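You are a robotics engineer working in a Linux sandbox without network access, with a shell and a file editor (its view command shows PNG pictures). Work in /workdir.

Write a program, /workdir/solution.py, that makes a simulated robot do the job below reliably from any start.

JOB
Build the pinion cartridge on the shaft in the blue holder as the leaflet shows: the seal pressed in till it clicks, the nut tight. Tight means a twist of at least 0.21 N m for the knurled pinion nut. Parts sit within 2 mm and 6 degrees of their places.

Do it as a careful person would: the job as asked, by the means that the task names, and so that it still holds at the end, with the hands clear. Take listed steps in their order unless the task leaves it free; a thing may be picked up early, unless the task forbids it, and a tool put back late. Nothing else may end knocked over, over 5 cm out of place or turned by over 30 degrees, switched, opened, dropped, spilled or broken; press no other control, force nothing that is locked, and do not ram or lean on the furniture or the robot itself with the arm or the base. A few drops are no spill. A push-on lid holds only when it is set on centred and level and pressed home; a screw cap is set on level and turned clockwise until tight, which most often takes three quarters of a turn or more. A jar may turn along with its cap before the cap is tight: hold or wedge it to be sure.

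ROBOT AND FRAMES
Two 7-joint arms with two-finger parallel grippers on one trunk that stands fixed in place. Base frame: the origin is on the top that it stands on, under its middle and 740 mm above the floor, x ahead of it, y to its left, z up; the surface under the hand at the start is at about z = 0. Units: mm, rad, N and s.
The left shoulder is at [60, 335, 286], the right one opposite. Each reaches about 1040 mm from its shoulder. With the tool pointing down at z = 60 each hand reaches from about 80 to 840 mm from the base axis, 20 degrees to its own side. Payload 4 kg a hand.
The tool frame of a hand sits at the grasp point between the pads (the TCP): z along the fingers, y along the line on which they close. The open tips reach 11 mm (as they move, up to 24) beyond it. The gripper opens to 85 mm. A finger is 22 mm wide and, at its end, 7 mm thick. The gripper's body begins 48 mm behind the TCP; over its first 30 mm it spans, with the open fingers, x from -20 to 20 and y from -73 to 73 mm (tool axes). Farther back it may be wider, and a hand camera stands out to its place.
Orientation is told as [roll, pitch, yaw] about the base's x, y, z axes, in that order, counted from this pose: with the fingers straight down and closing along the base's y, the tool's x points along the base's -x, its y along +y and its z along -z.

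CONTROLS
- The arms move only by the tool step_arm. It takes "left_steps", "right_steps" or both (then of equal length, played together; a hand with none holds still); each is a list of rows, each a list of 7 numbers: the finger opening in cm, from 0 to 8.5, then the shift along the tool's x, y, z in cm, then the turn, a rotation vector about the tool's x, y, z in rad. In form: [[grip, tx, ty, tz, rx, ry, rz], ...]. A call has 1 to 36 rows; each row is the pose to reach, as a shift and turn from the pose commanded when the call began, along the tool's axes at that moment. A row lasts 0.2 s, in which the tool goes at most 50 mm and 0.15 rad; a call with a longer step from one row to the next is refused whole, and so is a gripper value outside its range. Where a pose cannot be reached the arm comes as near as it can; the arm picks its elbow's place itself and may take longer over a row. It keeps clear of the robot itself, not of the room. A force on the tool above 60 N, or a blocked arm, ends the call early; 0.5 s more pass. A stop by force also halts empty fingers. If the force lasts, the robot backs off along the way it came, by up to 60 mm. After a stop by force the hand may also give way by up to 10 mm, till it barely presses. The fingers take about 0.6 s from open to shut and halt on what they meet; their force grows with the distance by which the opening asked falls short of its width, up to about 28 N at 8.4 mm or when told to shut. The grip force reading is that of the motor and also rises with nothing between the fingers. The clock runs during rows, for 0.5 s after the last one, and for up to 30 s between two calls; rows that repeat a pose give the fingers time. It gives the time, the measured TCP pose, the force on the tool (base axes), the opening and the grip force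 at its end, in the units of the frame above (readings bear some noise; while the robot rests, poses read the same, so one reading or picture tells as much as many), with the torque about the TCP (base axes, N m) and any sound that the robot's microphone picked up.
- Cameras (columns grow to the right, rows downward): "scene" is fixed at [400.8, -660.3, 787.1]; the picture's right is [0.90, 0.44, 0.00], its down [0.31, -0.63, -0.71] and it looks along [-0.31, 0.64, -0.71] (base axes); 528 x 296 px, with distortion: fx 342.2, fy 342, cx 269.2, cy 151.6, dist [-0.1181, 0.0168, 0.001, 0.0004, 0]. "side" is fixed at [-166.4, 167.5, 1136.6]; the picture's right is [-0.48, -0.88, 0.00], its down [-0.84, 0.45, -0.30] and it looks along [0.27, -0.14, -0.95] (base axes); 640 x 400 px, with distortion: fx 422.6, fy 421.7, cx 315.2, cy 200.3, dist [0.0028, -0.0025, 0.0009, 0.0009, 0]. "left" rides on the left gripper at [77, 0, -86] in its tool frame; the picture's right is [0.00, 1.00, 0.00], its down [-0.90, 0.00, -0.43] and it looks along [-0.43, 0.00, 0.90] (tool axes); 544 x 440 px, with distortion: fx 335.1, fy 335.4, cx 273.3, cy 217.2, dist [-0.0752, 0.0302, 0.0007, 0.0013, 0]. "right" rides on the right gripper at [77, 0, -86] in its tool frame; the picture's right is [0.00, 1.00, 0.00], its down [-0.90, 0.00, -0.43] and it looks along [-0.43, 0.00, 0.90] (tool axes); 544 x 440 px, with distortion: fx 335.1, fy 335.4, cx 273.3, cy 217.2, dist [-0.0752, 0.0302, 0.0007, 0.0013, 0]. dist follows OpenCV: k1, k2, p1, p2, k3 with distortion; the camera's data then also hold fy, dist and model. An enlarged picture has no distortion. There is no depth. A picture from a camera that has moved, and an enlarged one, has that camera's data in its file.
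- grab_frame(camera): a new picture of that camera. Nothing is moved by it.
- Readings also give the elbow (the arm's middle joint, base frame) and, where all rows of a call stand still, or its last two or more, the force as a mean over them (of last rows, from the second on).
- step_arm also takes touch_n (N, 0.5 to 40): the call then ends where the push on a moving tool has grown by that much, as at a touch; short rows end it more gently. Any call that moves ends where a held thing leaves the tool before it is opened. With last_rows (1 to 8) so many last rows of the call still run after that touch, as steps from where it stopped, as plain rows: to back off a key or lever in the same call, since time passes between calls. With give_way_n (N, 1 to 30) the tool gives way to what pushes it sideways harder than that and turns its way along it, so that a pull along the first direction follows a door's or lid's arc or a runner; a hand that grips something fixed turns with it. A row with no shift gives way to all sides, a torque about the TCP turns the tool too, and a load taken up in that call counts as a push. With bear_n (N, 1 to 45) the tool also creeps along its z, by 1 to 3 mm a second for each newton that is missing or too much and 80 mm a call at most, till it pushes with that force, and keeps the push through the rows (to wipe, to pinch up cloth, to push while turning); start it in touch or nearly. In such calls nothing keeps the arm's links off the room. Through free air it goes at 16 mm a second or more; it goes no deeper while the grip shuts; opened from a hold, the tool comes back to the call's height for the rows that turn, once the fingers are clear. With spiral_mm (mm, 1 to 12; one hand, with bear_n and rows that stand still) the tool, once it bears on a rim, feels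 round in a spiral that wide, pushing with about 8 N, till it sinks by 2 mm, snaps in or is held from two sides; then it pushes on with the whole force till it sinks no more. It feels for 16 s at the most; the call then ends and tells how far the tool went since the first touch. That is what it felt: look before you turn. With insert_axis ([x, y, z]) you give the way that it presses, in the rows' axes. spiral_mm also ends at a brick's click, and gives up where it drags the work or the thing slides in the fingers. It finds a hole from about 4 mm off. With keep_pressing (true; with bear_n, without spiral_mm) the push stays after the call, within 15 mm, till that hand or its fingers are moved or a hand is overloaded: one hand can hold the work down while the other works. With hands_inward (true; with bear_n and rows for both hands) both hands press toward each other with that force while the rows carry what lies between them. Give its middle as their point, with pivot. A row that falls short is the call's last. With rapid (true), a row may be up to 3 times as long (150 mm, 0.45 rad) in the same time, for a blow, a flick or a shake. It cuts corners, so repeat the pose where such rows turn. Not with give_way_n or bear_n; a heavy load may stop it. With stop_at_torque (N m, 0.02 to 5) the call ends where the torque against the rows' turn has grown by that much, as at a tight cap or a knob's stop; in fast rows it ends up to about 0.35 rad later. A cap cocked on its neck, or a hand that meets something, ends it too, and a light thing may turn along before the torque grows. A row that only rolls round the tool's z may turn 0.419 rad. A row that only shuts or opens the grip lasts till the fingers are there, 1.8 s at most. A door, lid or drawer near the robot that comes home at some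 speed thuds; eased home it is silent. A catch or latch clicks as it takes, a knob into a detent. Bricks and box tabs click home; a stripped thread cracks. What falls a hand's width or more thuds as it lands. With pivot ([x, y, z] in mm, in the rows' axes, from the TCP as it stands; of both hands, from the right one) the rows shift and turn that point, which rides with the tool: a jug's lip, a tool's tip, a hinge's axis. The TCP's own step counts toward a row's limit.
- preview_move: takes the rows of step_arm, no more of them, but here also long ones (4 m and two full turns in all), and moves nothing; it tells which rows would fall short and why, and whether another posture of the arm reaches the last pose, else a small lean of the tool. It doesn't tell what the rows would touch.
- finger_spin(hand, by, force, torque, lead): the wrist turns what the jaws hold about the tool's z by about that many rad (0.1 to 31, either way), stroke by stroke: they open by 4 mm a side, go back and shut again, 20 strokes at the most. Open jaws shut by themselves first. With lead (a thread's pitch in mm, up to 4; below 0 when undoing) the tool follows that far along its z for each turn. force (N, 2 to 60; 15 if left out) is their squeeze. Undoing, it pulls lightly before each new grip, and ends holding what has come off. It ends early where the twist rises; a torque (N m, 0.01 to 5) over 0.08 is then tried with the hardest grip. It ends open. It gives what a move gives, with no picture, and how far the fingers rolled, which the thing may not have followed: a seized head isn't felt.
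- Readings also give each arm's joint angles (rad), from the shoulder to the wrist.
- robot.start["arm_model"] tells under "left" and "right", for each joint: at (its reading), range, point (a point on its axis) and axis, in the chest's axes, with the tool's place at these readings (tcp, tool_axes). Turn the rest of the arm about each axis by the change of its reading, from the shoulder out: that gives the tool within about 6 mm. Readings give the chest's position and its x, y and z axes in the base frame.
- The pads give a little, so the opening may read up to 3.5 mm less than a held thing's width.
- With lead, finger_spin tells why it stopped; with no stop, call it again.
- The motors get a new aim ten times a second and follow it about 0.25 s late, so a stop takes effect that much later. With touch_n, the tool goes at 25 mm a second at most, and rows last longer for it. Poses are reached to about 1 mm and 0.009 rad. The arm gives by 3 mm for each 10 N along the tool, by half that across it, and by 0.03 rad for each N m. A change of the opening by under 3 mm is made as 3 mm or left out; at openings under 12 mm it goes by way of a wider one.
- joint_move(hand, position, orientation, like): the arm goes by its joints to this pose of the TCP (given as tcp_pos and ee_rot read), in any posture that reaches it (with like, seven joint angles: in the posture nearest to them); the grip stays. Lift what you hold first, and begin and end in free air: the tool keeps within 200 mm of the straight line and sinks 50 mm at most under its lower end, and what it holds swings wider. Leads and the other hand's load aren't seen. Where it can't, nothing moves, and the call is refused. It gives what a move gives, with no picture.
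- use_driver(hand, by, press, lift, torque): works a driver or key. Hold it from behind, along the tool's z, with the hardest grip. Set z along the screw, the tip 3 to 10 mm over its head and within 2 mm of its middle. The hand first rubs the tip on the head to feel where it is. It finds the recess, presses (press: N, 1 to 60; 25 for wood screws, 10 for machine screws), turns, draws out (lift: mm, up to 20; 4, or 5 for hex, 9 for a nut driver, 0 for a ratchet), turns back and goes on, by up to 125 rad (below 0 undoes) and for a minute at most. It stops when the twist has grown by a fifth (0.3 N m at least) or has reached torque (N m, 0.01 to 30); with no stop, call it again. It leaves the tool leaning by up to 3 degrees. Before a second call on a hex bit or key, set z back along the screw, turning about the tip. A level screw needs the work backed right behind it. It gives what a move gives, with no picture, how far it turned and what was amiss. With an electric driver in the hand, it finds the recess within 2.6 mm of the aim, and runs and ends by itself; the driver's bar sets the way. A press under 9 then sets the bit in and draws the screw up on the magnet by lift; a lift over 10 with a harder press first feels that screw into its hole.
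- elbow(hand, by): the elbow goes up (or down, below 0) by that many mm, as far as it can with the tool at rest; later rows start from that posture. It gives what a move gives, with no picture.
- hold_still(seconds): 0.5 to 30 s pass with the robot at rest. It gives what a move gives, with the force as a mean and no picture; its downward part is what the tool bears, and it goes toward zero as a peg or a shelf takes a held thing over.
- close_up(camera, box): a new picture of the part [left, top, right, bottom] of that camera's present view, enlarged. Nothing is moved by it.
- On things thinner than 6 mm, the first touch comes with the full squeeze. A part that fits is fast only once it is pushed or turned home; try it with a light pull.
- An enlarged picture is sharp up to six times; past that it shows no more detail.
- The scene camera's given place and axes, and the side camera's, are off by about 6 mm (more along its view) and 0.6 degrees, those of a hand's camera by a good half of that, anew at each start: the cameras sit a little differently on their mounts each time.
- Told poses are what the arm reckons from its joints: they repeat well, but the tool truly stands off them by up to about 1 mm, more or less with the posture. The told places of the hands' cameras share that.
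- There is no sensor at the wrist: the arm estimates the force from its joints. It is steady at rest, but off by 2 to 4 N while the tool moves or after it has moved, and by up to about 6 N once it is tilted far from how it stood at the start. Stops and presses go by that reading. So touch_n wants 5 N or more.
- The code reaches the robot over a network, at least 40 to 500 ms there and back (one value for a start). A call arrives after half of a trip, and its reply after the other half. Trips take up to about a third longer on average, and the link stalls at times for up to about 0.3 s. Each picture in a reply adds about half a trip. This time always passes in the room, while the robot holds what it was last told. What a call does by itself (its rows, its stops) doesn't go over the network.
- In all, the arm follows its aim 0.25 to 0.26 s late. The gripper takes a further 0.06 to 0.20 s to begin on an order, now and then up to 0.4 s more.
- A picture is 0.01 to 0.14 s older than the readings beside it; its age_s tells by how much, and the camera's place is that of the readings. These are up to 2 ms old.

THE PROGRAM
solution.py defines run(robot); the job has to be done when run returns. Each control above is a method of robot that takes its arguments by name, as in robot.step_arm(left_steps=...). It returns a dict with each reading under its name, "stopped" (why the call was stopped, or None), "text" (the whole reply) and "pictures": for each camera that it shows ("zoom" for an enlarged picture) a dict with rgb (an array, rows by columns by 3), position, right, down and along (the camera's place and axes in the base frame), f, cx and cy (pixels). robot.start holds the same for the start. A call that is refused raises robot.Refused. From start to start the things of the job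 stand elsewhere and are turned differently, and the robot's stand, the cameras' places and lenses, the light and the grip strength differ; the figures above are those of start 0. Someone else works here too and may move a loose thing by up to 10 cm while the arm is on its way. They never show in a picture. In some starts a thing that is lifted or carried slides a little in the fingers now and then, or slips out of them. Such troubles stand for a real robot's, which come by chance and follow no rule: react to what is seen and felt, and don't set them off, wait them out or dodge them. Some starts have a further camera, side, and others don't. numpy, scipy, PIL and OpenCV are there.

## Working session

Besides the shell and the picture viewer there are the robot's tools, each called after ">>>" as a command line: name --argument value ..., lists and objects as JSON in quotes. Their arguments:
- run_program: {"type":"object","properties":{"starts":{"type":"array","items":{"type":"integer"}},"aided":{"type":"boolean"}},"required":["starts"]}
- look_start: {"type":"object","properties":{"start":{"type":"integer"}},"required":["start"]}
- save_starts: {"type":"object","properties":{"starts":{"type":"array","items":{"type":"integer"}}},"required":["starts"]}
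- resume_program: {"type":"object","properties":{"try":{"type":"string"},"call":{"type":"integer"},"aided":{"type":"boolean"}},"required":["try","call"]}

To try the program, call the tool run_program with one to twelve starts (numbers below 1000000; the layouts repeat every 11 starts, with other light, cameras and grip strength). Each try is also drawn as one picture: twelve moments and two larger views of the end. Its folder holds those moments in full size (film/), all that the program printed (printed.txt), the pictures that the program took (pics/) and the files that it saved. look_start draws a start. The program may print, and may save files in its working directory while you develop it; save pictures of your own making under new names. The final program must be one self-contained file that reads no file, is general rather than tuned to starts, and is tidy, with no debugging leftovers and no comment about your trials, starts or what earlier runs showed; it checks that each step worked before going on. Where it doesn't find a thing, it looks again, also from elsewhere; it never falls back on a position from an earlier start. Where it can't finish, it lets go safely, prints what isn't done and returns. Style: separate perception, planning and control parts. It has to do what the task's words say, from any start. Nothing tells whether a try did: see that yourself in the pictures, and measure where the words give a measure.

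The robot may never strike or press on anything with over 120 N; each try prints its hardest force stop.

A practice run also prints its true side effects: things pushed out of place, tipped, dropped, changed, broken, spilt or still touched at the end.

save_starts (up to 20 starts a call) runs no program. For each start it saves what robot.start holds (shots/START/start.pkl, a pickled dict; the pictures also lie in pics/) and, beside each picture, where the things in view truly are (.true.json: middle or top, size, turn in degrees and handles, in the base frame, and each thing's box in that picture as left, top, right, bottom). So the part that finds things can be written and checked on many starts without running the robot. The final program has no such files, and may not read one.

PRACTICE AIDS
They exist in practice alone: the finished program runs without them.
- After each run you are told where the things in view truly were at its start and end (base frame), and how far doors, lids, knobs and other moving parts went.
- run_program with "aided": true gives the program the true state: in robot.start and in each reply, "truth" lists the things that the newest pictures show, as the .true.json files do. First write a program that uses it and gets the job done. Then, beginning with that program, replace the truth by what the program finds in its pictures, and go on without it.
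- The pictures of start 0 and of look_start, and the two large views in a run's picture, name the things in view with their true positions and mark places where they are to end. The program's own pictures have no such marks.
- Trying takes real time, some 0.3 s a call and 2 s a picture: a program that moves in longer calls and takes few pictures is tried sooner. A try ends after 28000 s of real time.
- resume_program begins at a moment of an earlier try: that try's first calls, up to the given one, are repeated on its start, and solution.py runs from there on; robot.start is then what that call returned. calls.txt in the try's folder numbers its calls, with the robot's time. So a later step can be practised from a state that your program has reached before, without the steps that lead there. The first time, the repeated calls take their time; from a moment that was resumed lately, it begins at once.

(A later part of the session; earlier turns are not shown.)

View /workdir/m.png

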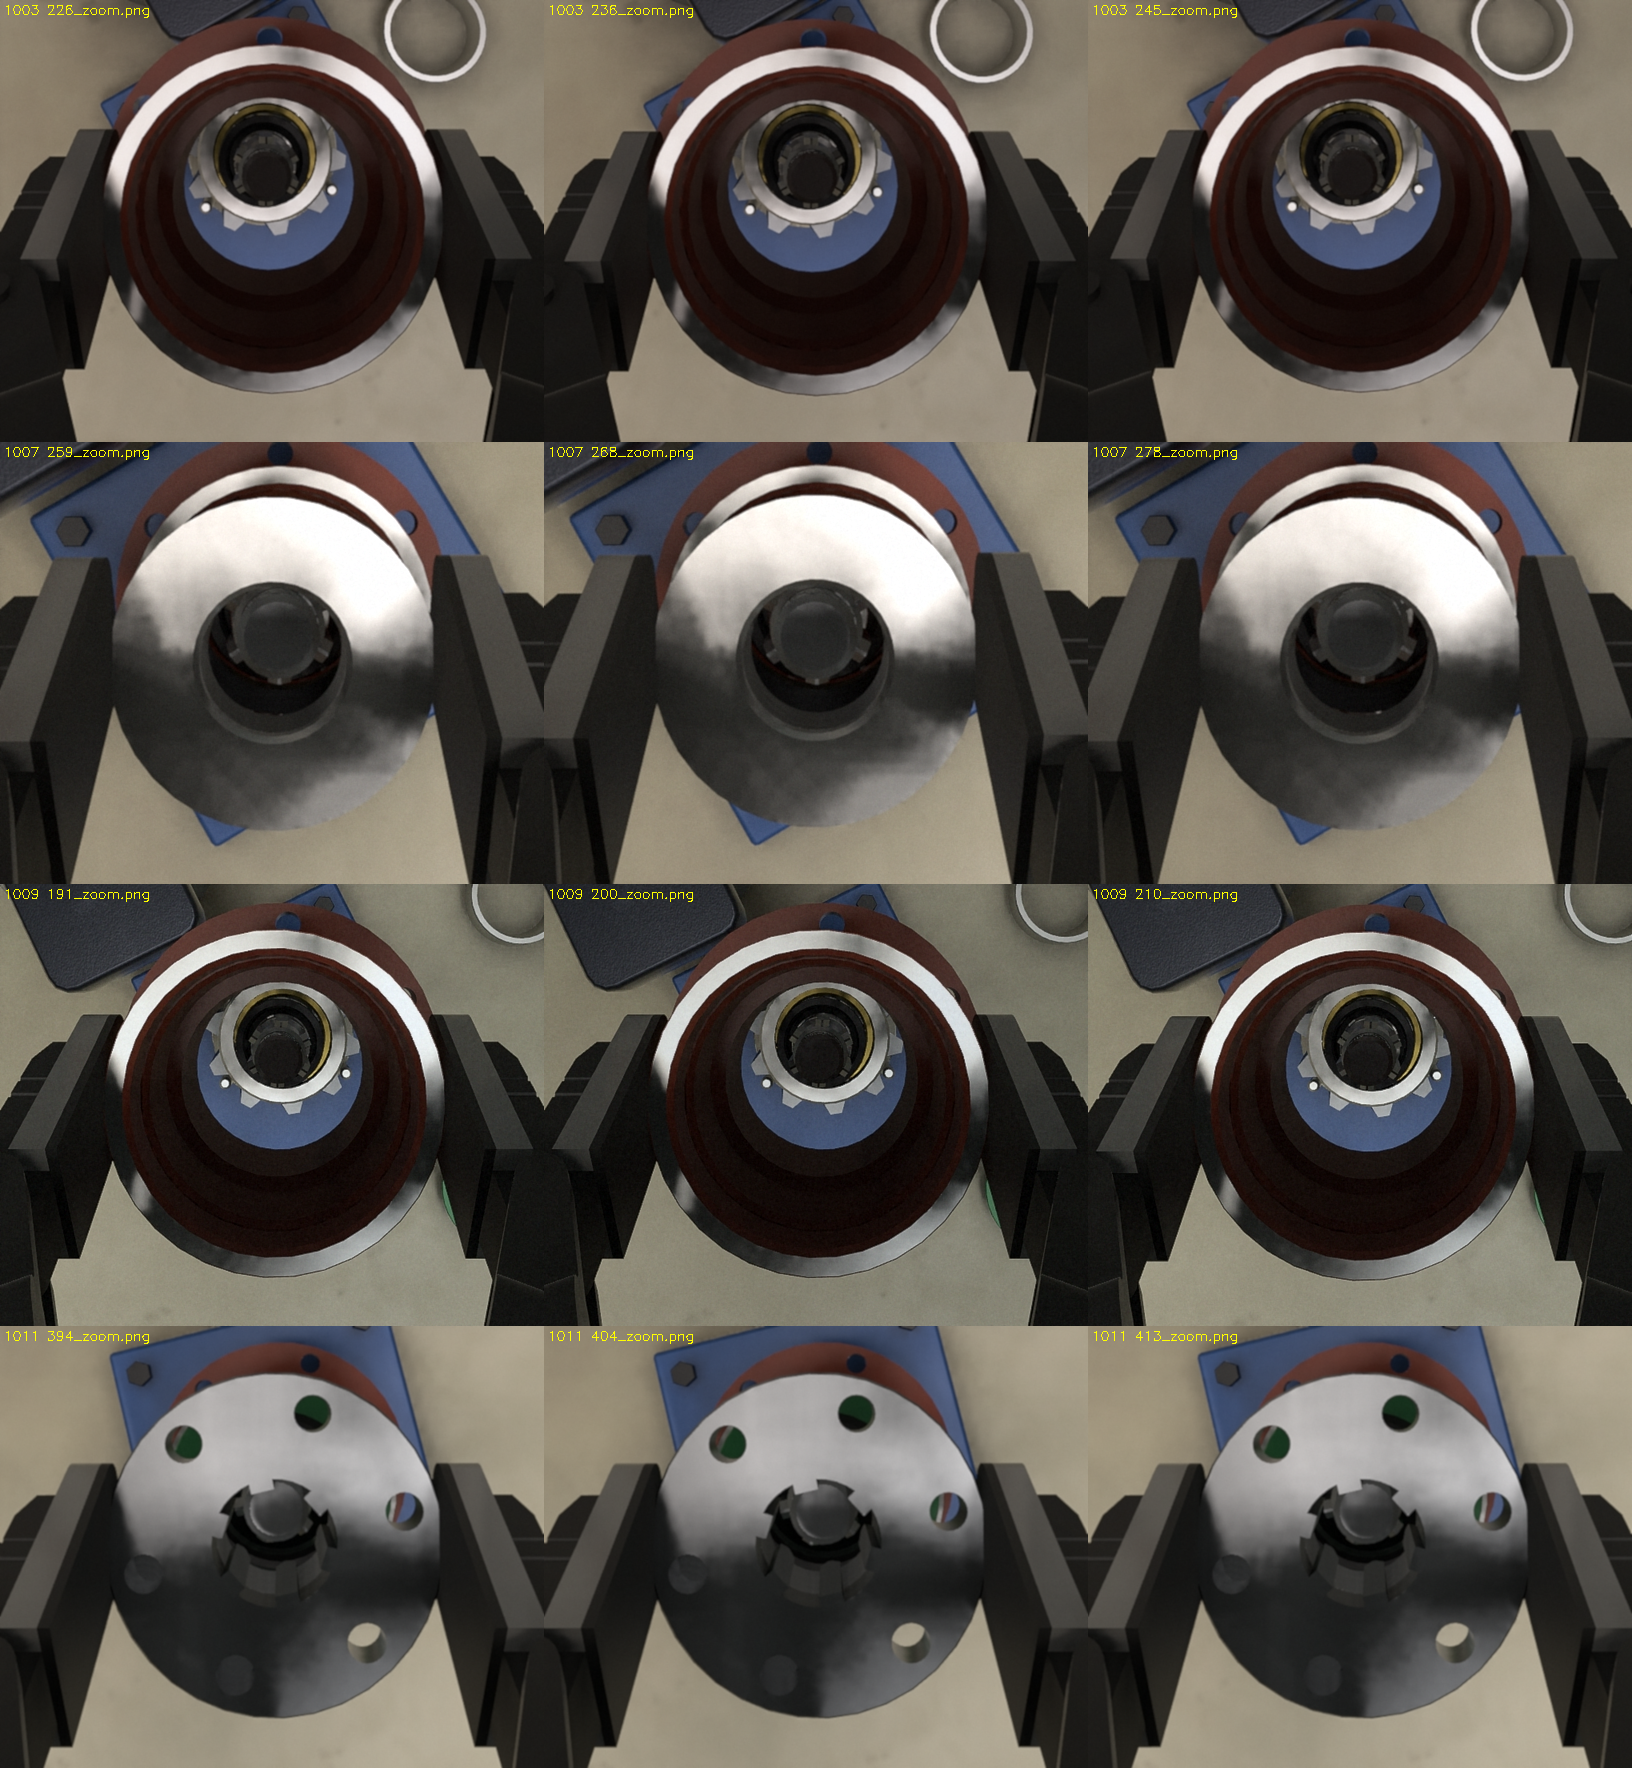

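```bash
cd /workdir && ls && wc -l src/*.py && cat src/parts.py src/bench.py
```

```text
base.py
build.py
ed.py
fake.py
fake2.py
fake3.py
lathe.py
ld.py
lg.py
lg.sh
lint.py
log.txt
m.png
m1.png
mc.py
mont.py
mr.py
old
pics
runs
shots
solution.py
src
start0
t1.py
t10.py
t11.py
t12.py
t13.py
t14.py
t15.py
t16.py
t17.py
t18.py
t19.py
t2.py
t20.py
t21.py
t22.py
t23.py
t24.py
t25.py
t26.py
t27.py
t28.py
t29.py
t3.py
t30.py
t31.py
t32.py
t33.py
t34.py
t35.py
t36.py
t37.py
t38.py
t39.py
t4.py
t40.py
t41.py
t42.py
t43.py
t44.py
t45.py
t46.py
t47.out
t47.py
t48.out
t48.py
t48a.out
t49.py
t5.py
t50.py
t6.py
t7.py
t8.py
t9.py
tints.pkl
vt.py
   132 src/bench.py
   192 src/control.py
   102 src/dbg.py
   112 src/exp1.py
    31 src/exp10.py
    22 src/exp11.py
    33 src/exp12.py
    25 src/exp13.py
    58 src/exp14.py
     8 src/exp15.py
    63 src/exp16.py
    83 src/exp17.py
    56 src/exp18.py
    56 src/exp2.py
    42 src/exp3.py
    47 src/exp4.py
     8 src/exp5.py
    18 src/exp6.py
     7 src/exp7.py
    37 src/exp8.py
    51 src/exp9.py
   361 src/job.py
   109 src/kin.py
   140 src/parts.py
   228 src/plan.py
   164 src/scout.py
   181 src/tactics.py
   333 src/vision.py
  2699 total
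from dataclasses import dataclass, replace
import numpy as np


@dataclass(frozen=True, eq=False)
class Part:
    """A turned part, in mm. Rings, tints and holes are placed by their radius and their height above its foot."""
    name: str
    radius: float
    height: float
    width: float            # across the place where it is gripped
    hold: float             # height from which the pads touch it
    seat: float             # height of its foot above the bench once it is set on
    ledge: float            # height above which the finger tips have to stay on the way there
    rings: tuple            # circular edges that show from above
    tints: tuple            # colours that show from above
    holes: tuple = ()       # circle of six bolt holes, and the radius of each
    shelf: float = 0.0      # height of the rib on which it is laid out
    bite: float = 1.5       # how far the lower corners of the leaning pads reach below hold
    play: float = 14.0      # how much wider the fingers open to get round it
    squeeze: float = 18.0   # how much narrower than its width the fingers are told to close
    soft: bool = False      # whether it gives way to them
    leans: tuple = (30, 26, 34, 38)     # of the fingers, the best first: at 30 degrees the camera looks down the bore
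    hover: float = 138.0    # height of its foot while it is centred on the shaft's tip
    gate: float = 0.0       # height of its foot where the shaft becomes a close fit
    leeway: float = 0.25    # how far off centre it may be there
    likeness: float = 0.55  # least score of its edges in place, where those of other parts look much the same
    outline: tuple = ()     # corners of its side view
    band: tuple = ()        # heights between which it has its width
    underside: tuple = ()   # circular edges that show when it is upside down, if they differ
    colour: str = 'grey'    # of its underside and its flank
    slant: float = 90.0     # degrees by which its axis is off the upright when it lies on its side
    turn: float = 0.0       # degrees by which it has to be tipped, if it has fallen over
    heading: float = None   # where its top points, if it lies on its side

    def __hash__(self):
        return hash(self.name)

    def __eq__(self, other):
        return isinstance(other, Part) and self.name == other.name

    @property
    def opening(self):
        return self.width + self.play

    @property
    def gripped(self):
        """The opening of the fingers that hold it."""
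        return self.width - self.soft * (self.squeeze - 1)

    @property
    def lowest(self):
        """The height down to which its foot can be taken in the fingers."""
        return max(self.seat - 2, self.ledge + 1.5 + self.bite - self.hold)

    def lying_flat(self):
        """A thin part as it is taken from the bare bench: from straight above, with the very tips of the fingers."""
        return replace(self, hold=0.5, bite=0.5, leans=(0,))

    @property
    def side_view(self):
        """For each circle of its outline as it lies on its side: radius, way along the bench from the grip, height."""
        radii, along = (np.array(self.outline) - (0, np.mean(self.band))).T
        sin, cos = np.sin(np.radians(self.slant)), np.cos(np.radians(self.slant))
        return np.column_stack([radii, along * sin, along * cos + (radii * sin - along * cos).max()])

    def on_its_side(self):
        radii, along, heights = self.side_view.T
        middle = np.interp(0, along, heights)
        return replace(self, radius=np.hypot(radii, along).max(), height=(heights + radii).max(), hold=middle - 8,
                       bite=3.7, play=14, leans=(30, 45, 15, -30, -15, 0), turn=75, heading=0.0,
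                       tints=((3, middle + self.width / 2, self.colour),))

    def upside_down(self):
        radius, level = max(self.outline)
        return replace(self, rings=self.underside, width=2 * radius, hold=max(self.height - level - 5, 3),
                       bite=2, play=min(14, 85 - 2 * radius), leans=(-47,), turn=112,
                       tints=((*np.mean(self.underside[:2], 0), self.colour),))

    def after_a_fall(self):
        """The ways in which it can come to lie."""
        ways = [self, self.underside and self.upside_down(), self.outline and self.on_its_side()]
        return [way for way in ways if way]


THIN_LEANS = (30, 26, 34, 38, 18, 44, 10)

SHIM = Part('brass shim', radius=19, height=1, width=38, hold=-5.5, seat=38, ledge=38,
            rings=((12.9, 1), (18.9, 1)), tints=((16, 1, 'brass'),),
            shelf=15, leans=THIN_LEANS, gate=70, likeness=0.33)
# A taper squeezes out of the pads, so the large cone is taken by the rib round its foot.
LARGE_CONE = Part('large bearing cone', radius=25, height=16, width=50, hold=1.2, seat=39, ledge=38,
                  rings=((13.54, 16), (16.58, 16), (19.4, 14)), tints=((15, 16, 'grey'), (18.4, 14, 'brass')),
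                  bite=1.2, play=8, gate=70, likeness=0.45,
                  outline=((25, 0), (25, 2.5), (19.4, 14), (16.6, 16)), band=(0, 2.5),
                  underside=((13.5, 16), (24.9, 16)))
LARGE_CUP = Part('large bearing cup', radius=26, height=13, width=52, hold=3.5, seat=42, ledge=38,
                 rings=((19.97, 13), (25.03, 13)), tints=((22.5, 13, 'grey'),), leeway=0.4, likeness=0.6,
                 outline=((26, 0), (26, 13)), band=(0, 13), underside=((22.95, 13), (25.4, 13)))
SLEEVE = Part('spacer sleeve', radius=16.5, height=22, width=33, hold=7.5, seat=55, ledge=55,
              rings=((13.68, 22), (16.2, 22)), tints=((14.8, 22, 'grey'),), leeway=0.4, likeness=0.63,
              outline=((16.5, 0), (16.5, 22)), band=(0, 22))
CAGE = Part('bearing cage', radius=41, height=59, width=59, hold=39.5, seat=44, ledge=52,
            rings=((26.2, 59), (29.4, 59)), tints=((27.8, 59, 'grey'), (24, 40, 'red')), holes=(36, 8, 3.25),
            leeway=0.4, outline=((41, 0), (41, 8), (29.5, 8), (29.5, 59)), band=(8, 51), slant=102.7,
            underside=((26.2, 59), (40.9, 59)), colour='red')
SMALL_CUP = Part('small bearing cup', radius=23.5, height=12, width=47, hold=5, seat=78, ledge=103,
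                 rings=((20.45, 12), (23.05, 12)), tints=((21.7, 12, 'grey'),), hover=102.5, leeway=0.2, likeness=0.76,
                 outline=((23.5, 0), (23.5, 12)), band=(0, 12), underside=((17.6, 12), (22.6, 12)))
SMALL_CONE = Part('small bearing cone', radius=22.6, height=15.5, width=45, hold=8, seat=77, ledge=103,
                  rings=((11, 15.7), (22.75, 15.7)), tints=((14, 15, 'grey'),), gate=115, likeness=0.58,
                  outline=((15.3, 0), (17.4, 2), (22.6, 13), (22.6, 15.5)), band=(8, 15.5), slant=65,
                  underside=((10.7, 15.5), (15.3, 15.5), (17.4, 13.5)))
SLINGER = Part('oil slinger', radius=21, height=2, width=42, hold=-5, seat=92.7, ledge=103,
               rings=((10.38, 2), (20.85, 2)), tints=((15.5, 2, 'grey'),),
               shelf=15, leans=THIN_LEANS, gate=115, likeness=0.45)
SEAL = Part('oil seal', radius=28, height=13, width=56, hold=3.5, seat=97, ledge=103,
            rings=((20, 10), (28, 10)), tints=((24, 10, 'green'),), squeeze=13, soft=True, leeway=0.4,
            outline=((25, 0), (25, 7), (28, 7), (28, 10)), band=(0, 10),
            underside=((16.2, 12.5), (24.15, 12.5), (27.9, 5.3)), colour='green')
FLANGE = Part('drive flange', radius=28, height=25, width=56, hold=15.5, seat=94, ledge=105,
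              rings=((10.45, 25), (27.75, 25)), tints=((15, 25, 'grey'),), holes=(22.1, 25, 3.15),
              bite=2.5, leeway=0.4, likeness=0.52,
              outline=((18, 0), (18, 15), (28, 15), (28, 25)), band=(15, 25), slant=56,
              underside=((10.45, 25), (16, 25), (27.75, 10)))
WASHER = Part('washer', radius=15, height=3, width=30, hold=-4.5, seat=119, ledge=119,
              rings=((7.8, 3), (14.7, 3)), tints=((11, 3, 'grey'),), shelf=15, leans=THIN_LEANS, leeway=0.4)
NUT = Part('nut', radius=16, height=16, width=32, hold=6.5, seat=129.5, ledge=122,
           rings=((7.26, 16), (15.1, 16)), tints=((11, 16, 'brass'),), bite=3.5, leeway=0.4,
           outline=((12, 0), (12, 4), (16, 4), (16, 16)), band=(4, 16),
           underside=((7.8, 16), (11.7, 16)), colour='brass')
LEAFLET_ORDER = (SHIM, LARGE_CONE, LARGE_CUP, SLEEVE, CAGE, SMALL_CUP, SMALL_CONE, SLINGER, SEAL, FLANGE, WASHER, NUT)

SHAFT_TOP = 132.0
SHAFT_STEPS = ((7, 132), (10, 116), (12.5, 71))     # radius and top of the thread, the splines and the journal
TIP_RINGS = ((5.6, 0.0),)
SPLINE_RIDGE = (9.2, 116.0)
HOLDER_SIDE = 100.0
NUT_PITCH = 1.5
NUT_TIGHT = 121.5
from scipy.spatial import Delaunay
from plan import *
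from parts import *

class Bench:
    """What is known of the work: where the shaft stands, what is on it, and where the loose parts lie."""

    def __init__(self, planner):
        self.planner = planner
        self.tip = None
        self.phase = 0.0            # of the shaft's splines
        self.mouth = np.zeros(3)    # from the shaft's tip to the middle of the cage, which has some play
        self.holder_yaw = 0.0
        self.places = {}
        self.first_places = {}
        self.last_places = {}
        self.dropped = set()        # parts that may have fallen over
        self.fitted = []

    @property
    def axis(self):
        return self.tip * [1, 1, 0]

    def note_holder(self, middle, yaw):
        self.tip, self.holder_yaw = np.append(middle, SHAFT_TOP), yaw
        self.planner.allow(middle + [[-330, -420], [330, 420]])
        self.update()

    def note(self, part, foot):
        self.places.pop(part, None)
        self.places[part] = self.last_places[part] = foot
        self.first_places.setdefault(part, foot)
        self.update()

    def ways_to_lie(self, parts):
        return [way for part in parts for way in (part.after_a_fall() if part in self.dropped else [part])]

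    def as_it_lies(self, part):
        return next(known for known in self.places if known == part)

    def forget(self, part):
        self.places.pop(part, None)
        self.update()

    def forget_around(self, point):
        """Doubt the places of the parts near this point."""
        for part, foot in list(self.places.items()):
            if np.hypot(*(foot - point)[:2]) < 130:
                self.forget(part)

    def note_tip(self, seen):
        if seen.match > 0.55:
            self.tip = np.append(seen.foot[:2], SHAFT_TOP)

    def note_mouth(self, seen):
        if seen.match > 0.55:
            self.mouth = (seen.foot - self.tip) * [1, 1, 0]

    def centre_for(self, part):
        """The point on which a part is centred: the small cup goes into the cage, the others go onto the shaft."""
        return self.tip + self.mouth * (part is SMALL_CUP)

    def left_near_shaft(self, part, within=45):
        last = self.last_places.get(part)
        return part not in self.places and last is not None and np.hypot(*(last - self.tip)[:2]) < within

    def is_threaded(self, part):
        """Whether the part left the fingers with the shaft already through its bore."""
        return self.left_near_shaft(part, 5) and self.last_places[part][2] < SHAFT_TOP - 2

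    def close_survey(self):
        """With the parts found, the arms may go low between them."""
        feet = np.array([self.tip, *self.places.values()])[:, :2]
        self.planner.allow(np.vstack([feet - 100, feet + 100]))
        self.planner.strip = np.array([feet[:, 0].min() - 70, feet[:, 0].max() + 70])
        self.planner.floor = 0.0

    def may_hold_part(self, point):
        return self.tip is None or 40 < np.hypot(*(point - self.tip)[:2]) < 560

    def likelihood(self, spots, parts):
        """How likely each spot is to hold what is missing: in front of the robot, round the holder, where it was."""
        if self.tip is None:
            return np.exp(-(((spots[:, :2] - (160, 0)) / (110, 450)) ** 2).sum(1))
        around = 1 / (1 + (np.abs((spots - self.tip)[:, :2] / (200, 350)) ** 6).sum(1)) ** 2
        return sum(0.05 * around + 1 / (1 + (np.hypot(*(spots - self.last_places[part])[:, :2].T) / 120) ** 8)
                   if part in self.last_places else around for part in parts)

    def rib_posts(self):
        return np.array([(*foot[:2], 30, 0, part.shelf)
                         for part, foot in self.first_places.items() if part.shelf]).reshape(-1, 5)

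    def free_ribs(self):
        return [foot for part, foot in self.first_places.items() if part.shelf and part in self.fitted]

    def board_yaw(self):
        """The turn of the tool at which the fingers close across the ribs, that is, along the board."""
        ribs = self.rib_posts()[:, :2]
        x, y = np.linalg.svd(ribs - ribs.mean(0))[2][0]
        return np.arctan2(x, -y)

    def posts(self, without=None):
        """The loose parts, as upright posts."""
        return np.array([(*foot[:2], part.radius, 0, foot[2] + part.height)
                         for part, foot in self.places.items() if part != without]).reshape(-1, 5)

    def shaft_posts(self):
        return np.array([(*self.tip[:2], radius, 0, top) for radius, top in SHAFT_STEPS])

    def all_posts(self, without=None):
        return np.vstack([self.posts(without), self.rib_posts(), self.planner.tower, self.planner.fixed_posts])

    def free_spots(self, part, near, room=22):
        """Bare spots among the laid-out parts with this much room round the part, the nearest first."""
        corners = np.array([foot[:2] for foot in self.first_places.values()])
        spots = np.mgrid[-200:201:25, -350:351:25, 0:1].reshape(3, -1).T + self.axis
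        spots = spots[(Delaunay(corners).find_simplex(spots[:, :2]) >= 0)
                      & (post_gap(spots, self.all_posts(without=part)).min(1) > part.radius + room)]
        return spots[np.argsort(np.linalg.norm(spots - near, axis=1))]

    def update(self):
        """Tell the planner what stands on the bench."""
        self.planner.things = np.vstack([self.posts(), self.rib_posts()])
        if self.tip is None:
            return
        holder = np.array([(0, 0, 50, 0, 9), (0, 0, 38, 0, 42)] + [
            (sx * x, sy * y, r, 0, top) for sx in (-1, 1) for sy in (-1, 1)
            for x, y, r, top in ((41, 41, 11, 12), (36, 22, 15, 9), (22, 36, 15, 9))], float)
        holder[:, :2] = holder[:, :2] @ rot(self.holder_yaw * UP)[:2, :2].T + self.tip[:2]
        stack = [(*self.tip[:2], part.width / 2, 0, part.seat + part.height) for part in self.fitted]
        stack += [(*self.tip[:2], CAGE.radius, 0, 53)] * (CAGE in self.fitted)
        self.planner.tower = np.vstack([holder, self.shaft_posts()] + stack)
```

```bash
cd /workdir && cat src/job.py
```

```text
from contextlib import suppress
from functools import partial
from scout import *

ATTEMPTS = 8
CLEAR_HEIGHT = 195.0    # the TCP's height at which fingers and part are clear of the shaft
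TIP_PRESS = 2.2         # how far finger tips that have to reach the bench are aimed below it
PRESS_OPENING = 42.0
SEAL_FORCES = (24, 32, 40)
NUT_TORQUES = (0.3, 0.25)


class Job:
    """Builds the cartridge step by step; each step checks its result and raises Trouble where it failed."""

    def __init__(self, robot):
        self.planner = Planner(robot.start)
        self.arms = {hand: Arm(robot, self.planner, hand) for hand in HANDS}
        self.bench = Bench(self.planner)
        self.tactics = Tactics(self.planner, self.bench)
        self.scout = Scout(robot, self.planner, self.arms, self.bench, self.tactics)

    def steps(self):
        yield 'find the holder and the parts', self.survey
        for part in LEAFLET_ORDER:
            yield f'fit the {part.name}', partial(self.fit, part)
            if part is SEAL:
                yield 'press the seal in', self.press_seal
        yield 'tighten the nut', self.tighten

    def persist(self, name, step):
        """Try a step till it works, each time another way; returns whether it did."""
        self.planner.missed.clear()
        for attempt in range(ATTEMPTS):
            self.planner.whim = 0.6 * attempt
            try:
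                step()
                return True
            except Exception as trouble:    # whatever the fault, the hands have to let go safely
                print(f'Trying to {name}: {trouble}.')
                log('TROUBLE', name, trouble, '' if isinstance(trouble, Trouble) else traceback.format_exc())  # dbg
                self.empty_hands()
        return False

    def survey(self):
        self.scout.search(LEAFLET_ORDER)
        if self.bench.tip is None or len(self.bench.places) < len(LEAFLET_ORDER) - 1:
            raise Trouble('not everything was found')
        self.bench.close_survey()

    def fit(self, part):
        """Bring a part to the shaft, unless it has got there already, and see that it lies in its place."""
        bench, camera = self.bench, None
        if not bench.left_near_shaft(part):
            arm, phase = self.fetch(part)
            self.mount(arm, part, phase)
            camera = arm if abs(arm.lean - LOOK_LEANS[0]) < 0.16 else None
        if not self.inspect(part, part.seat, camera):
            if not bench.is_threaded(part):
                bench.dropped.add(part)
                self.scout.search([part])
            if part in bench.places:
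                raise Trouble('it has fallen beside the shaft')
            self.nudge(part)
        bench.dropped.discard(part)
        bench.fitted.append(part)
        bench.update()

    def fetch(self, part):
        """Get the part into a hand, held so that it can go on the shaft."""
        bench, ready = self.bench, self.scout.mounts
        for _ in range(6):
            self.scout.search([part])
            if part not in bench.places:
                bench.dropped.add(part)
                raise Trouble('it was not found')
            lying = self.examine(part) if part in bench.dropped else part
            if bench.places[part][2] < part.shelf - 7:
                flat, rib = part.lying_flat(), bench.first_places[part]
                self.set_down(self.pick(flat, self.tactics.shift(flat, rib, np.radians([0, 5, -5, 10]), ready))[0], rib)
                continue
            stances = self.tactics.carry(lying, bench.places[part], ready)
            if all(map(self.planner.misses, stances)):
                self.relocate(lying)
            elif lying.turn:
                self.tip_up(self.pick(lying, stances)[0])
            else:
                return self.pick(part, stances)
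        raise Trouble('it could not be laid so that a hand can take it')

    def examine(self, part):
        """Look at a loose part from straight above; notes and returns it as it lies."""
        bench, foot = self.bench, self.bench.places[part]
        arm, _ = self.scout.reach(self.tactics.above(bench.as_it_lies(part), self.scout.mounts), 60)
        view = self.scout.look(arm, foot + part.height / 2 * UP, part.radius + 22)
        lying, seen, score = recognise(view, foot, bench.ways_to_lie([part]))
        log('examined', lying.turn, lying.heading, seen, score)  # dbg
        if score < 0.5:
            bench.forget(part)
            raise Trouble('it is no longer where it was')
        bench.note(lying, view.level(seen, foot[2]))
        return lying

    def tip_up(self, arm):
        """Tip a fallen part up with the wrist, and let it settle on the bench."""
        part = arm.part
        stances, spot = self.tactics.settle(arm.hand, part, arm.lean)
        _, stance = self.scout.take(stances)
        log('settle', stance.yaw, stance.lean, stance.cost, spot)  # dbg
        arm.move(stance.points[2] + (part.radius + 8) * UP)
        arm.feel(stance.points[2])
        arm.release()
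        self.bench.last_places[part] = spot
        arm.move(arm.aim - 60 * arm.axes[:, 2] + 10 * UP, speed=60)

    def relocate(self, part):
        """Move a part that is awkward to reach to a spot that is not: by another grip, or else by its bore."""
        stances, spot = self.tactics.relay(part, self.scout.mounts)
        log('RELAY', spot)  # dbg
        if not all(map(self.planner.misses, stances)):
            return self.set_down(self.pick(part, stances)[0], spot)
        if part.shelf or part.heading is not None:
            raise Trouble('no hand can get round it')
        part = self.examine(part)
        stances, spot = self.tactics.drag(part, self.scout.mounts)
        arm, stance = self.scout.reach(stances, 0)
        log('DRAG', arm.hand, stance.yaw, stance.lean, stance.cost, spot)  # dbg
        self.bench.forget(part)
        arm.move(stance.points[1] + 12 * UP)
        if arm.feel(stance.points[1]):
            raise Trouble('the finger tips did not find its bore')
        arm.move(stance.points[2], speed=30)
        arm.move(stance.points[3])
        self.bench.last_places[part] = spot

    def sight_loose(self, arm, part, within):
        """Look at a part that lies under the hand, and note its exact place."""
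        bench, foot = self.bench, self.bench.places[part]
        view = self.scout.look(arm, foot + part.height * UP, part.radius + within + 2)
        seen = locate(view, part.rings, foot, within, (0, -foot[2]) if foot[2] else (0,), rise=5)
        log('loose', seen.foot, seen.match, seen.ring_match)  # dbg
        if seen.match < 0.5:
            bench.forget(part)
            raise Trouble('it is no longer where it was')
        other_level = arm.hand in self.scout.mounts and abs(seen.foot[2] - foot[2]) > 4
        bench.note(part, view.level(seen.foot, max(seen.foot[2], 0) if other_level else foot[2]))
        return view, seen

    def pick(self, part, stances):
        """Take a loose part; returns the arm and the turn from the tool's yaw to the part's bolt holes."""
        bench, phase = self.bench, 0.0
        arm, stance = self.scout.reach(stances, part.opening)
        log('pick', arm.hand, stance.yaw, stance.lean, stance.cost, stance.postures[0])  # dbg
        # A fallen part has just been examined, from a better side than this stance has of it.
        if not part.turn:
            view, seen = self.sight_loose(arm, part, 14)
            phase = hole_phase(view, part, seen)[0] - stance.yaw if part.holes else 0.0
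        foot = bench.places[part]
        hold = foot + hold_offset(stance.turns[0], stance.lean, part)
        arm.move(hold + (part.height - part.hold + 12) * UP)
        press = TIP_PRESS * (foot[2] + part.hold - part.bite < 0.5)
        if arm.feel(hold - press * UP, speed=22) and arm.tcp[2] > hold[2] + 1.5:
            bench.forget_around(hold)
            raise Trouble('the fingers met something on the way down')
        if not part.turn:
            self.sight_loose(arm, part, 6)
        if np.linalg.norm(bench.places[part] - foot) > (2.5 if arm.hand in self.scout.mounts else 4):
            raise Trouble('it has shifted between the fingers')
        bench.forget(part)
        arm.grasp(part, stance.lean)
        arm.move(hold + 15 * UP, speed=30)
        arm.move(stance.points[0], speed=80)
        return arm, phase

    def set_down(self, arm, spot):
        """Put the held part down gently on a free spot."""
        part = arm.part
        _, stance = self.scout.take(self.tactics.on_bench(arm.hand, part, spot, [arm.lean]))
        arm.move(stance.points[1] + 5 * UP)
        arm.feel(stance.points[2] - 1.5 * UP)
        arm.release()
        self.bench.note(part, spot)
        arm.move(stance.points[0])

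    def sight_held(self, arm, part):
        """The held part, and the shaft's tip seen through its bore."""
        foot = arm.tcp - hold_offset(arm.axes, arm.lean, part)
        view = self.scout.look(arm, foot + part.height * UP, min(part.radius, 30) + 7)
        squash = arm.axes @ np.diag([1, (arm.width + 1) / part.width if part.soft else 1, 1]) @ arm.axes.T
        held = locate(view.unsquashed(foot, squash), part.rings, foot, 6, (0, -4), rise=2.5, sway=0.02)
        held.foot = foot + squash @ (held.foot - foot)
        tip = locate(view, TIP_RINGS, self.bench.tip, 3, rise=0.3)
        log('held', held.foot - foot, np.degrees(held.tilt), held.match, 'tip', tip.foot, tip.match)  # dbg
        return view, held, tip

    def align(self, arm, part, height, least_match):
        """Centre the held part on the shaft with its foot at this height; returns its last sighting."""
        bench = self.bench
        for count in range(7):
            view, held, tip = self.sight_held(arm, part)
            if held.match < least_match:
                raise Trouble('it does not sit in the fingers as it should')
            bench.note_tip(tip)
            miss = (bench.centre_for(part) - held.foot) * [1, 1, 0]
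            turn = wrap(bench.phase - hole_phase(view, part, held)[0], SIXTH) if part is FLANGE else 0.0
            log('miss', miss, np.degrees(turn))  # dbg
            centred = max(np.linalg.norm(miss), 13 * abs(turn)) < part.leeway + 0.06 * count
            if centred and tip.match > 0.45 and held.foot[2] < height + 6:
                return held
            (aim, axes), = arm.arc(held.foot, [turn])
            aim = aim + 0.75 * miss + (height - held.foot[2]) * UP
            # Each correction ends with the same short descent, so that the joints' play is taken up as on the way down.
            descent = [(aim + rise * UP, axes) for rise in (3, 0)]
            arm.follow(arm.line(aim + 6 * UP, axes, speed=40, eased=True) + descent)
        raise Trouble('it could not be centred on the shaft')

    def lower(self, arm, part):
        """Feel the held part down the shaft; where it catches, centre it anew and ease it past."""
        height, least_match = part.hover, 0.45
        for count in range(4):
            held = self.align(arm, part, height, least_match)
            if held.foot[2] < part.lowest + 3.5:
                return
            above, least_match = arm.tcp[2] - held.foot[2], max(least_match, held.match - 0.2)
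            if part.gate:
                arm.feel(np.append(arm.aim[:2], min(part.gate + 2.5 + above, arm.aim[2])))
                arm.wind(part.gate - 2.5 + above, 0.8)
                log('wound', arm.tcp[2] - above, arm.force)  # dbg
            for stir in (0, 0.6, 1.2)[:count + 1]:
                if stir:
                    arm.follow(arm.stirring(self.bench.axis, stir))
                arm.feel(np.append(arm.aim[:2], part.lowest + above))
                caught = arm.tcp[2] - above
                log('down', caught, 'wanted', part.lowest, arm.force)  # dbg
                if caught < max(part.lowest, part.seat) + 2.5:
                    return
            height = caught + 3 if caught > 110 else part.hover
            arm.rise(height + above, speed=40)
        raise Trouble('it does not go down the shaft')

    def mount(self, arm, part, phase):
        """Carry the held part over the shaft, lower it to its place and let go."""
        bench = self.bench
        yaws = bench.phase - phase + SIXTH * np.arange(6) if part.holes else ALL_YAWS
        _, stance = self.scout.take(self.tactics.on_shaft(arm.hand, part, yaws, [arm.lean]))
        log('mount', stance.yaw, stance.cost, stance.postures[0])  # dbg
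        arm.move(stance.points[0] - 24 * UP, speed=80)
        self.lower(arm, part)
        self.sight_held(arm, part)  # dbg
        if part is NUT:
            arm.follow(arm.arc(bench.axis + arm.aim - arm.tcp, np.linspace(0, -NUT_FIRST_TURN, 15)[1:]))
        arm.release()
        bench.last_places[part] = bench.axis
        arm.move(np.append(arm.aim[:2], max(arm.aim[2] + 20, 150)))

    def inspect(self, part, seat, arm=None):
        """Look down on the shaft, by default with the nearest camera; returns whether the part lies at this height."""
        bench = self.bench
        if arm is None:
            arm, _ = self.scout.take(self.tactics.over_shaft(self.scout.mounts, (170,), 85), 85)
        view = self.scout.look(arm, bench.axis + (seat + part.height) * UP, min(part.radius, 30) + 10)
        arm.rise(CLEAR_HEIGHT)
        bench.note_tip(locate(view, TIP_RINGS, bench.tip, 4, rise=0.3))
        phase, clear = spline_phase(view, bench.tip)
        if clear > 0.2 and LEAFLET_ORDER.index(part) < LEAFLET_ORDER.index(FLANGE):
            bench.phase = phase
        if part is CAGE:
            bench.note_mouth(locate(view, CAGE.rings, bench.axis + seat * UP, 3, rise=0.5))
        log('inspect', part.name, 'tip', bench.tip, np.degrees(phase), clear, bench.mouth)  # dbg
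        return lies_on(view, part, bench.axis + seat * UP)

    def nudge(self, part):
        """Ease down a part that hangs on the shaft, with a light, stirring push of both finger tips."""
        bench, top = self.bench, part.seat + part.rings[0][1]
        opening = 33 if part is SMALL_CUP else max(part.rings[0][0] + part.rings[-1][0] - 6, 27)
        arm, stance = self.scout.take(self.tactics.over_shaft(
            self.scout.mounts, (170, top - 5, top - 5), opening, (0, 0, -NUDGE_TURN)), opening)
        arm.move(np.append(arm.aim[:2], arm.aim[2] - 170 + min(SHAFT_TOP + part.height + 4, 170)))
        if not arm.feel(stance.points[1], speed=22):
            bench.last_places[part] = bench.tip
            raise Trouble('it is not on the shaft')
        log('nudge touch', arm.tcp[2] - stance.points[1][2] - 5)  # dbg
        arm.bear(min(8 + 12 * self.planner.whim, 30), arm.stirring(bench.axis, 0.8, -NUDGE_TURN))
        proud = arm.tcp[2] - stance.points[1][2] - 5
        log('nudged', proud, arm.force)  # dbg
        arm.rise(stance.points[0][2])
        if not (self.inspect(part, part.seat, arm) or abs(proud) < 1.5 and bench.is_threaded(part)):
            raise Trouble('it does not lie in its place')

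    def press_seal(self):
        """Push on the seal's rim with both finger tips, harder and harder till it clicks."""
        top = SEAL.seat + SEAL.rings[0][1]
        arm, stance = self.scout.take(
            self.tactics.over_shaft(self.scout.mounts, (170, top + 8, top - 5), PRESS_OPENING), PRESS_OPENING)
        arm.move(stance.points[1])
        arm.feel(stance.points[2])
        for force in SEAL_FORCES:
            if not self.clicked():
                arm.bear(force)
                log('pressed', force, arm.tcp[2] - stance.points[2][2] + top - 5, arm.sounds)  # dbg
        arm.rise(CLEAR_HEIGHT)
        if not self.clicked():
            raise Trouble('no click was heard')

    def clicked(self):
        return any('snap' in arm.sounds for arm in self.arms.values())

    def tighten(self):
        """Run the nut down, stroke by stroke, till the wrist feels the torque twice with the nut at the bottom."""
        arm, stance = self.scout.take(self.tactics.round_nut(self.scout.mounts), NUT.width + 16)
        log('spin', arm.hand, stance.yaw, stance.lean, stance.cost, stance.postures[1])  # dbg
        turned, stops = 0.0, 0
        while stops < 2 and turned < 60:
            arm.move(stance.points[1], stance.turns[1], spin=0.7)
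            rolled, stopped = arm.spin(2.3 if stance.lean else 7.0, NUT_TORQUES[turned > 44])
            turned, stops = turned + max(rolled, 0.5), stops + 1 if stopped else 0
            log('spun', rolled, stopped, turned, nut_truth(self))  # dbg
        arm.rise(CLEAR_HEIGHT)
        if stops < 2:
            raise Trouble('it did not get tight')
        if not self.inspect(NUT, NUT_TIGHT):
            raise Trouble('it is not down on the washer')

    def empty_hands(self):
        """Put down what the hands still hold, and lift them clear."""
        bench = self.bench
        for arm in self.arms.values():
            part = arm.part
            with suppress(Trouble):
                if part and arm.holds(part):
                    arm.rise(CLEAR_HEIGHT, speed=60)
                    for spot in [bench.last_places[part], *bench.free_spots(part, arm.tcp)[:12:3]]:
                        if self.tactics.on_bench(arm.hand, part, spot, [arm.lean]):
                            self.set_down(arm, spot)
                            break
            if arm.part:
                bench.dropped.add(part)
                bench.last_places[part] = arm.tcp - hold_offset(arm.axes, arm.lean, part)
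                arm.release()
            elif arm.width > arm.opening + 2:
                arm.grip(arm.width + 14)
            with suppress(Trouble):
                arm.rise(CLEAR_HEIGHT)

    def stand_clear(self):
        self.empty_hands()
        for arm in self.arms.values():
            with suppress(Trouble):
                arm.rise(CLEAR_HEIGHT + 70)


def run(robot):
    robot = spy(robot)  # dbg
    job = Job(robot)
    steps = list(job.steps())
    steps = resume(job, robot, steps)  # dbg
    while steps and job.persist(*steps[0]):
        checkpoint(job, robot, steps)  # dbg
        del steps[0]
    job.stand_clear()
    print('Not done: ' + ', '.join(name for name, _ in steps) + '.' if steps else 'The cartridge is built.')
```

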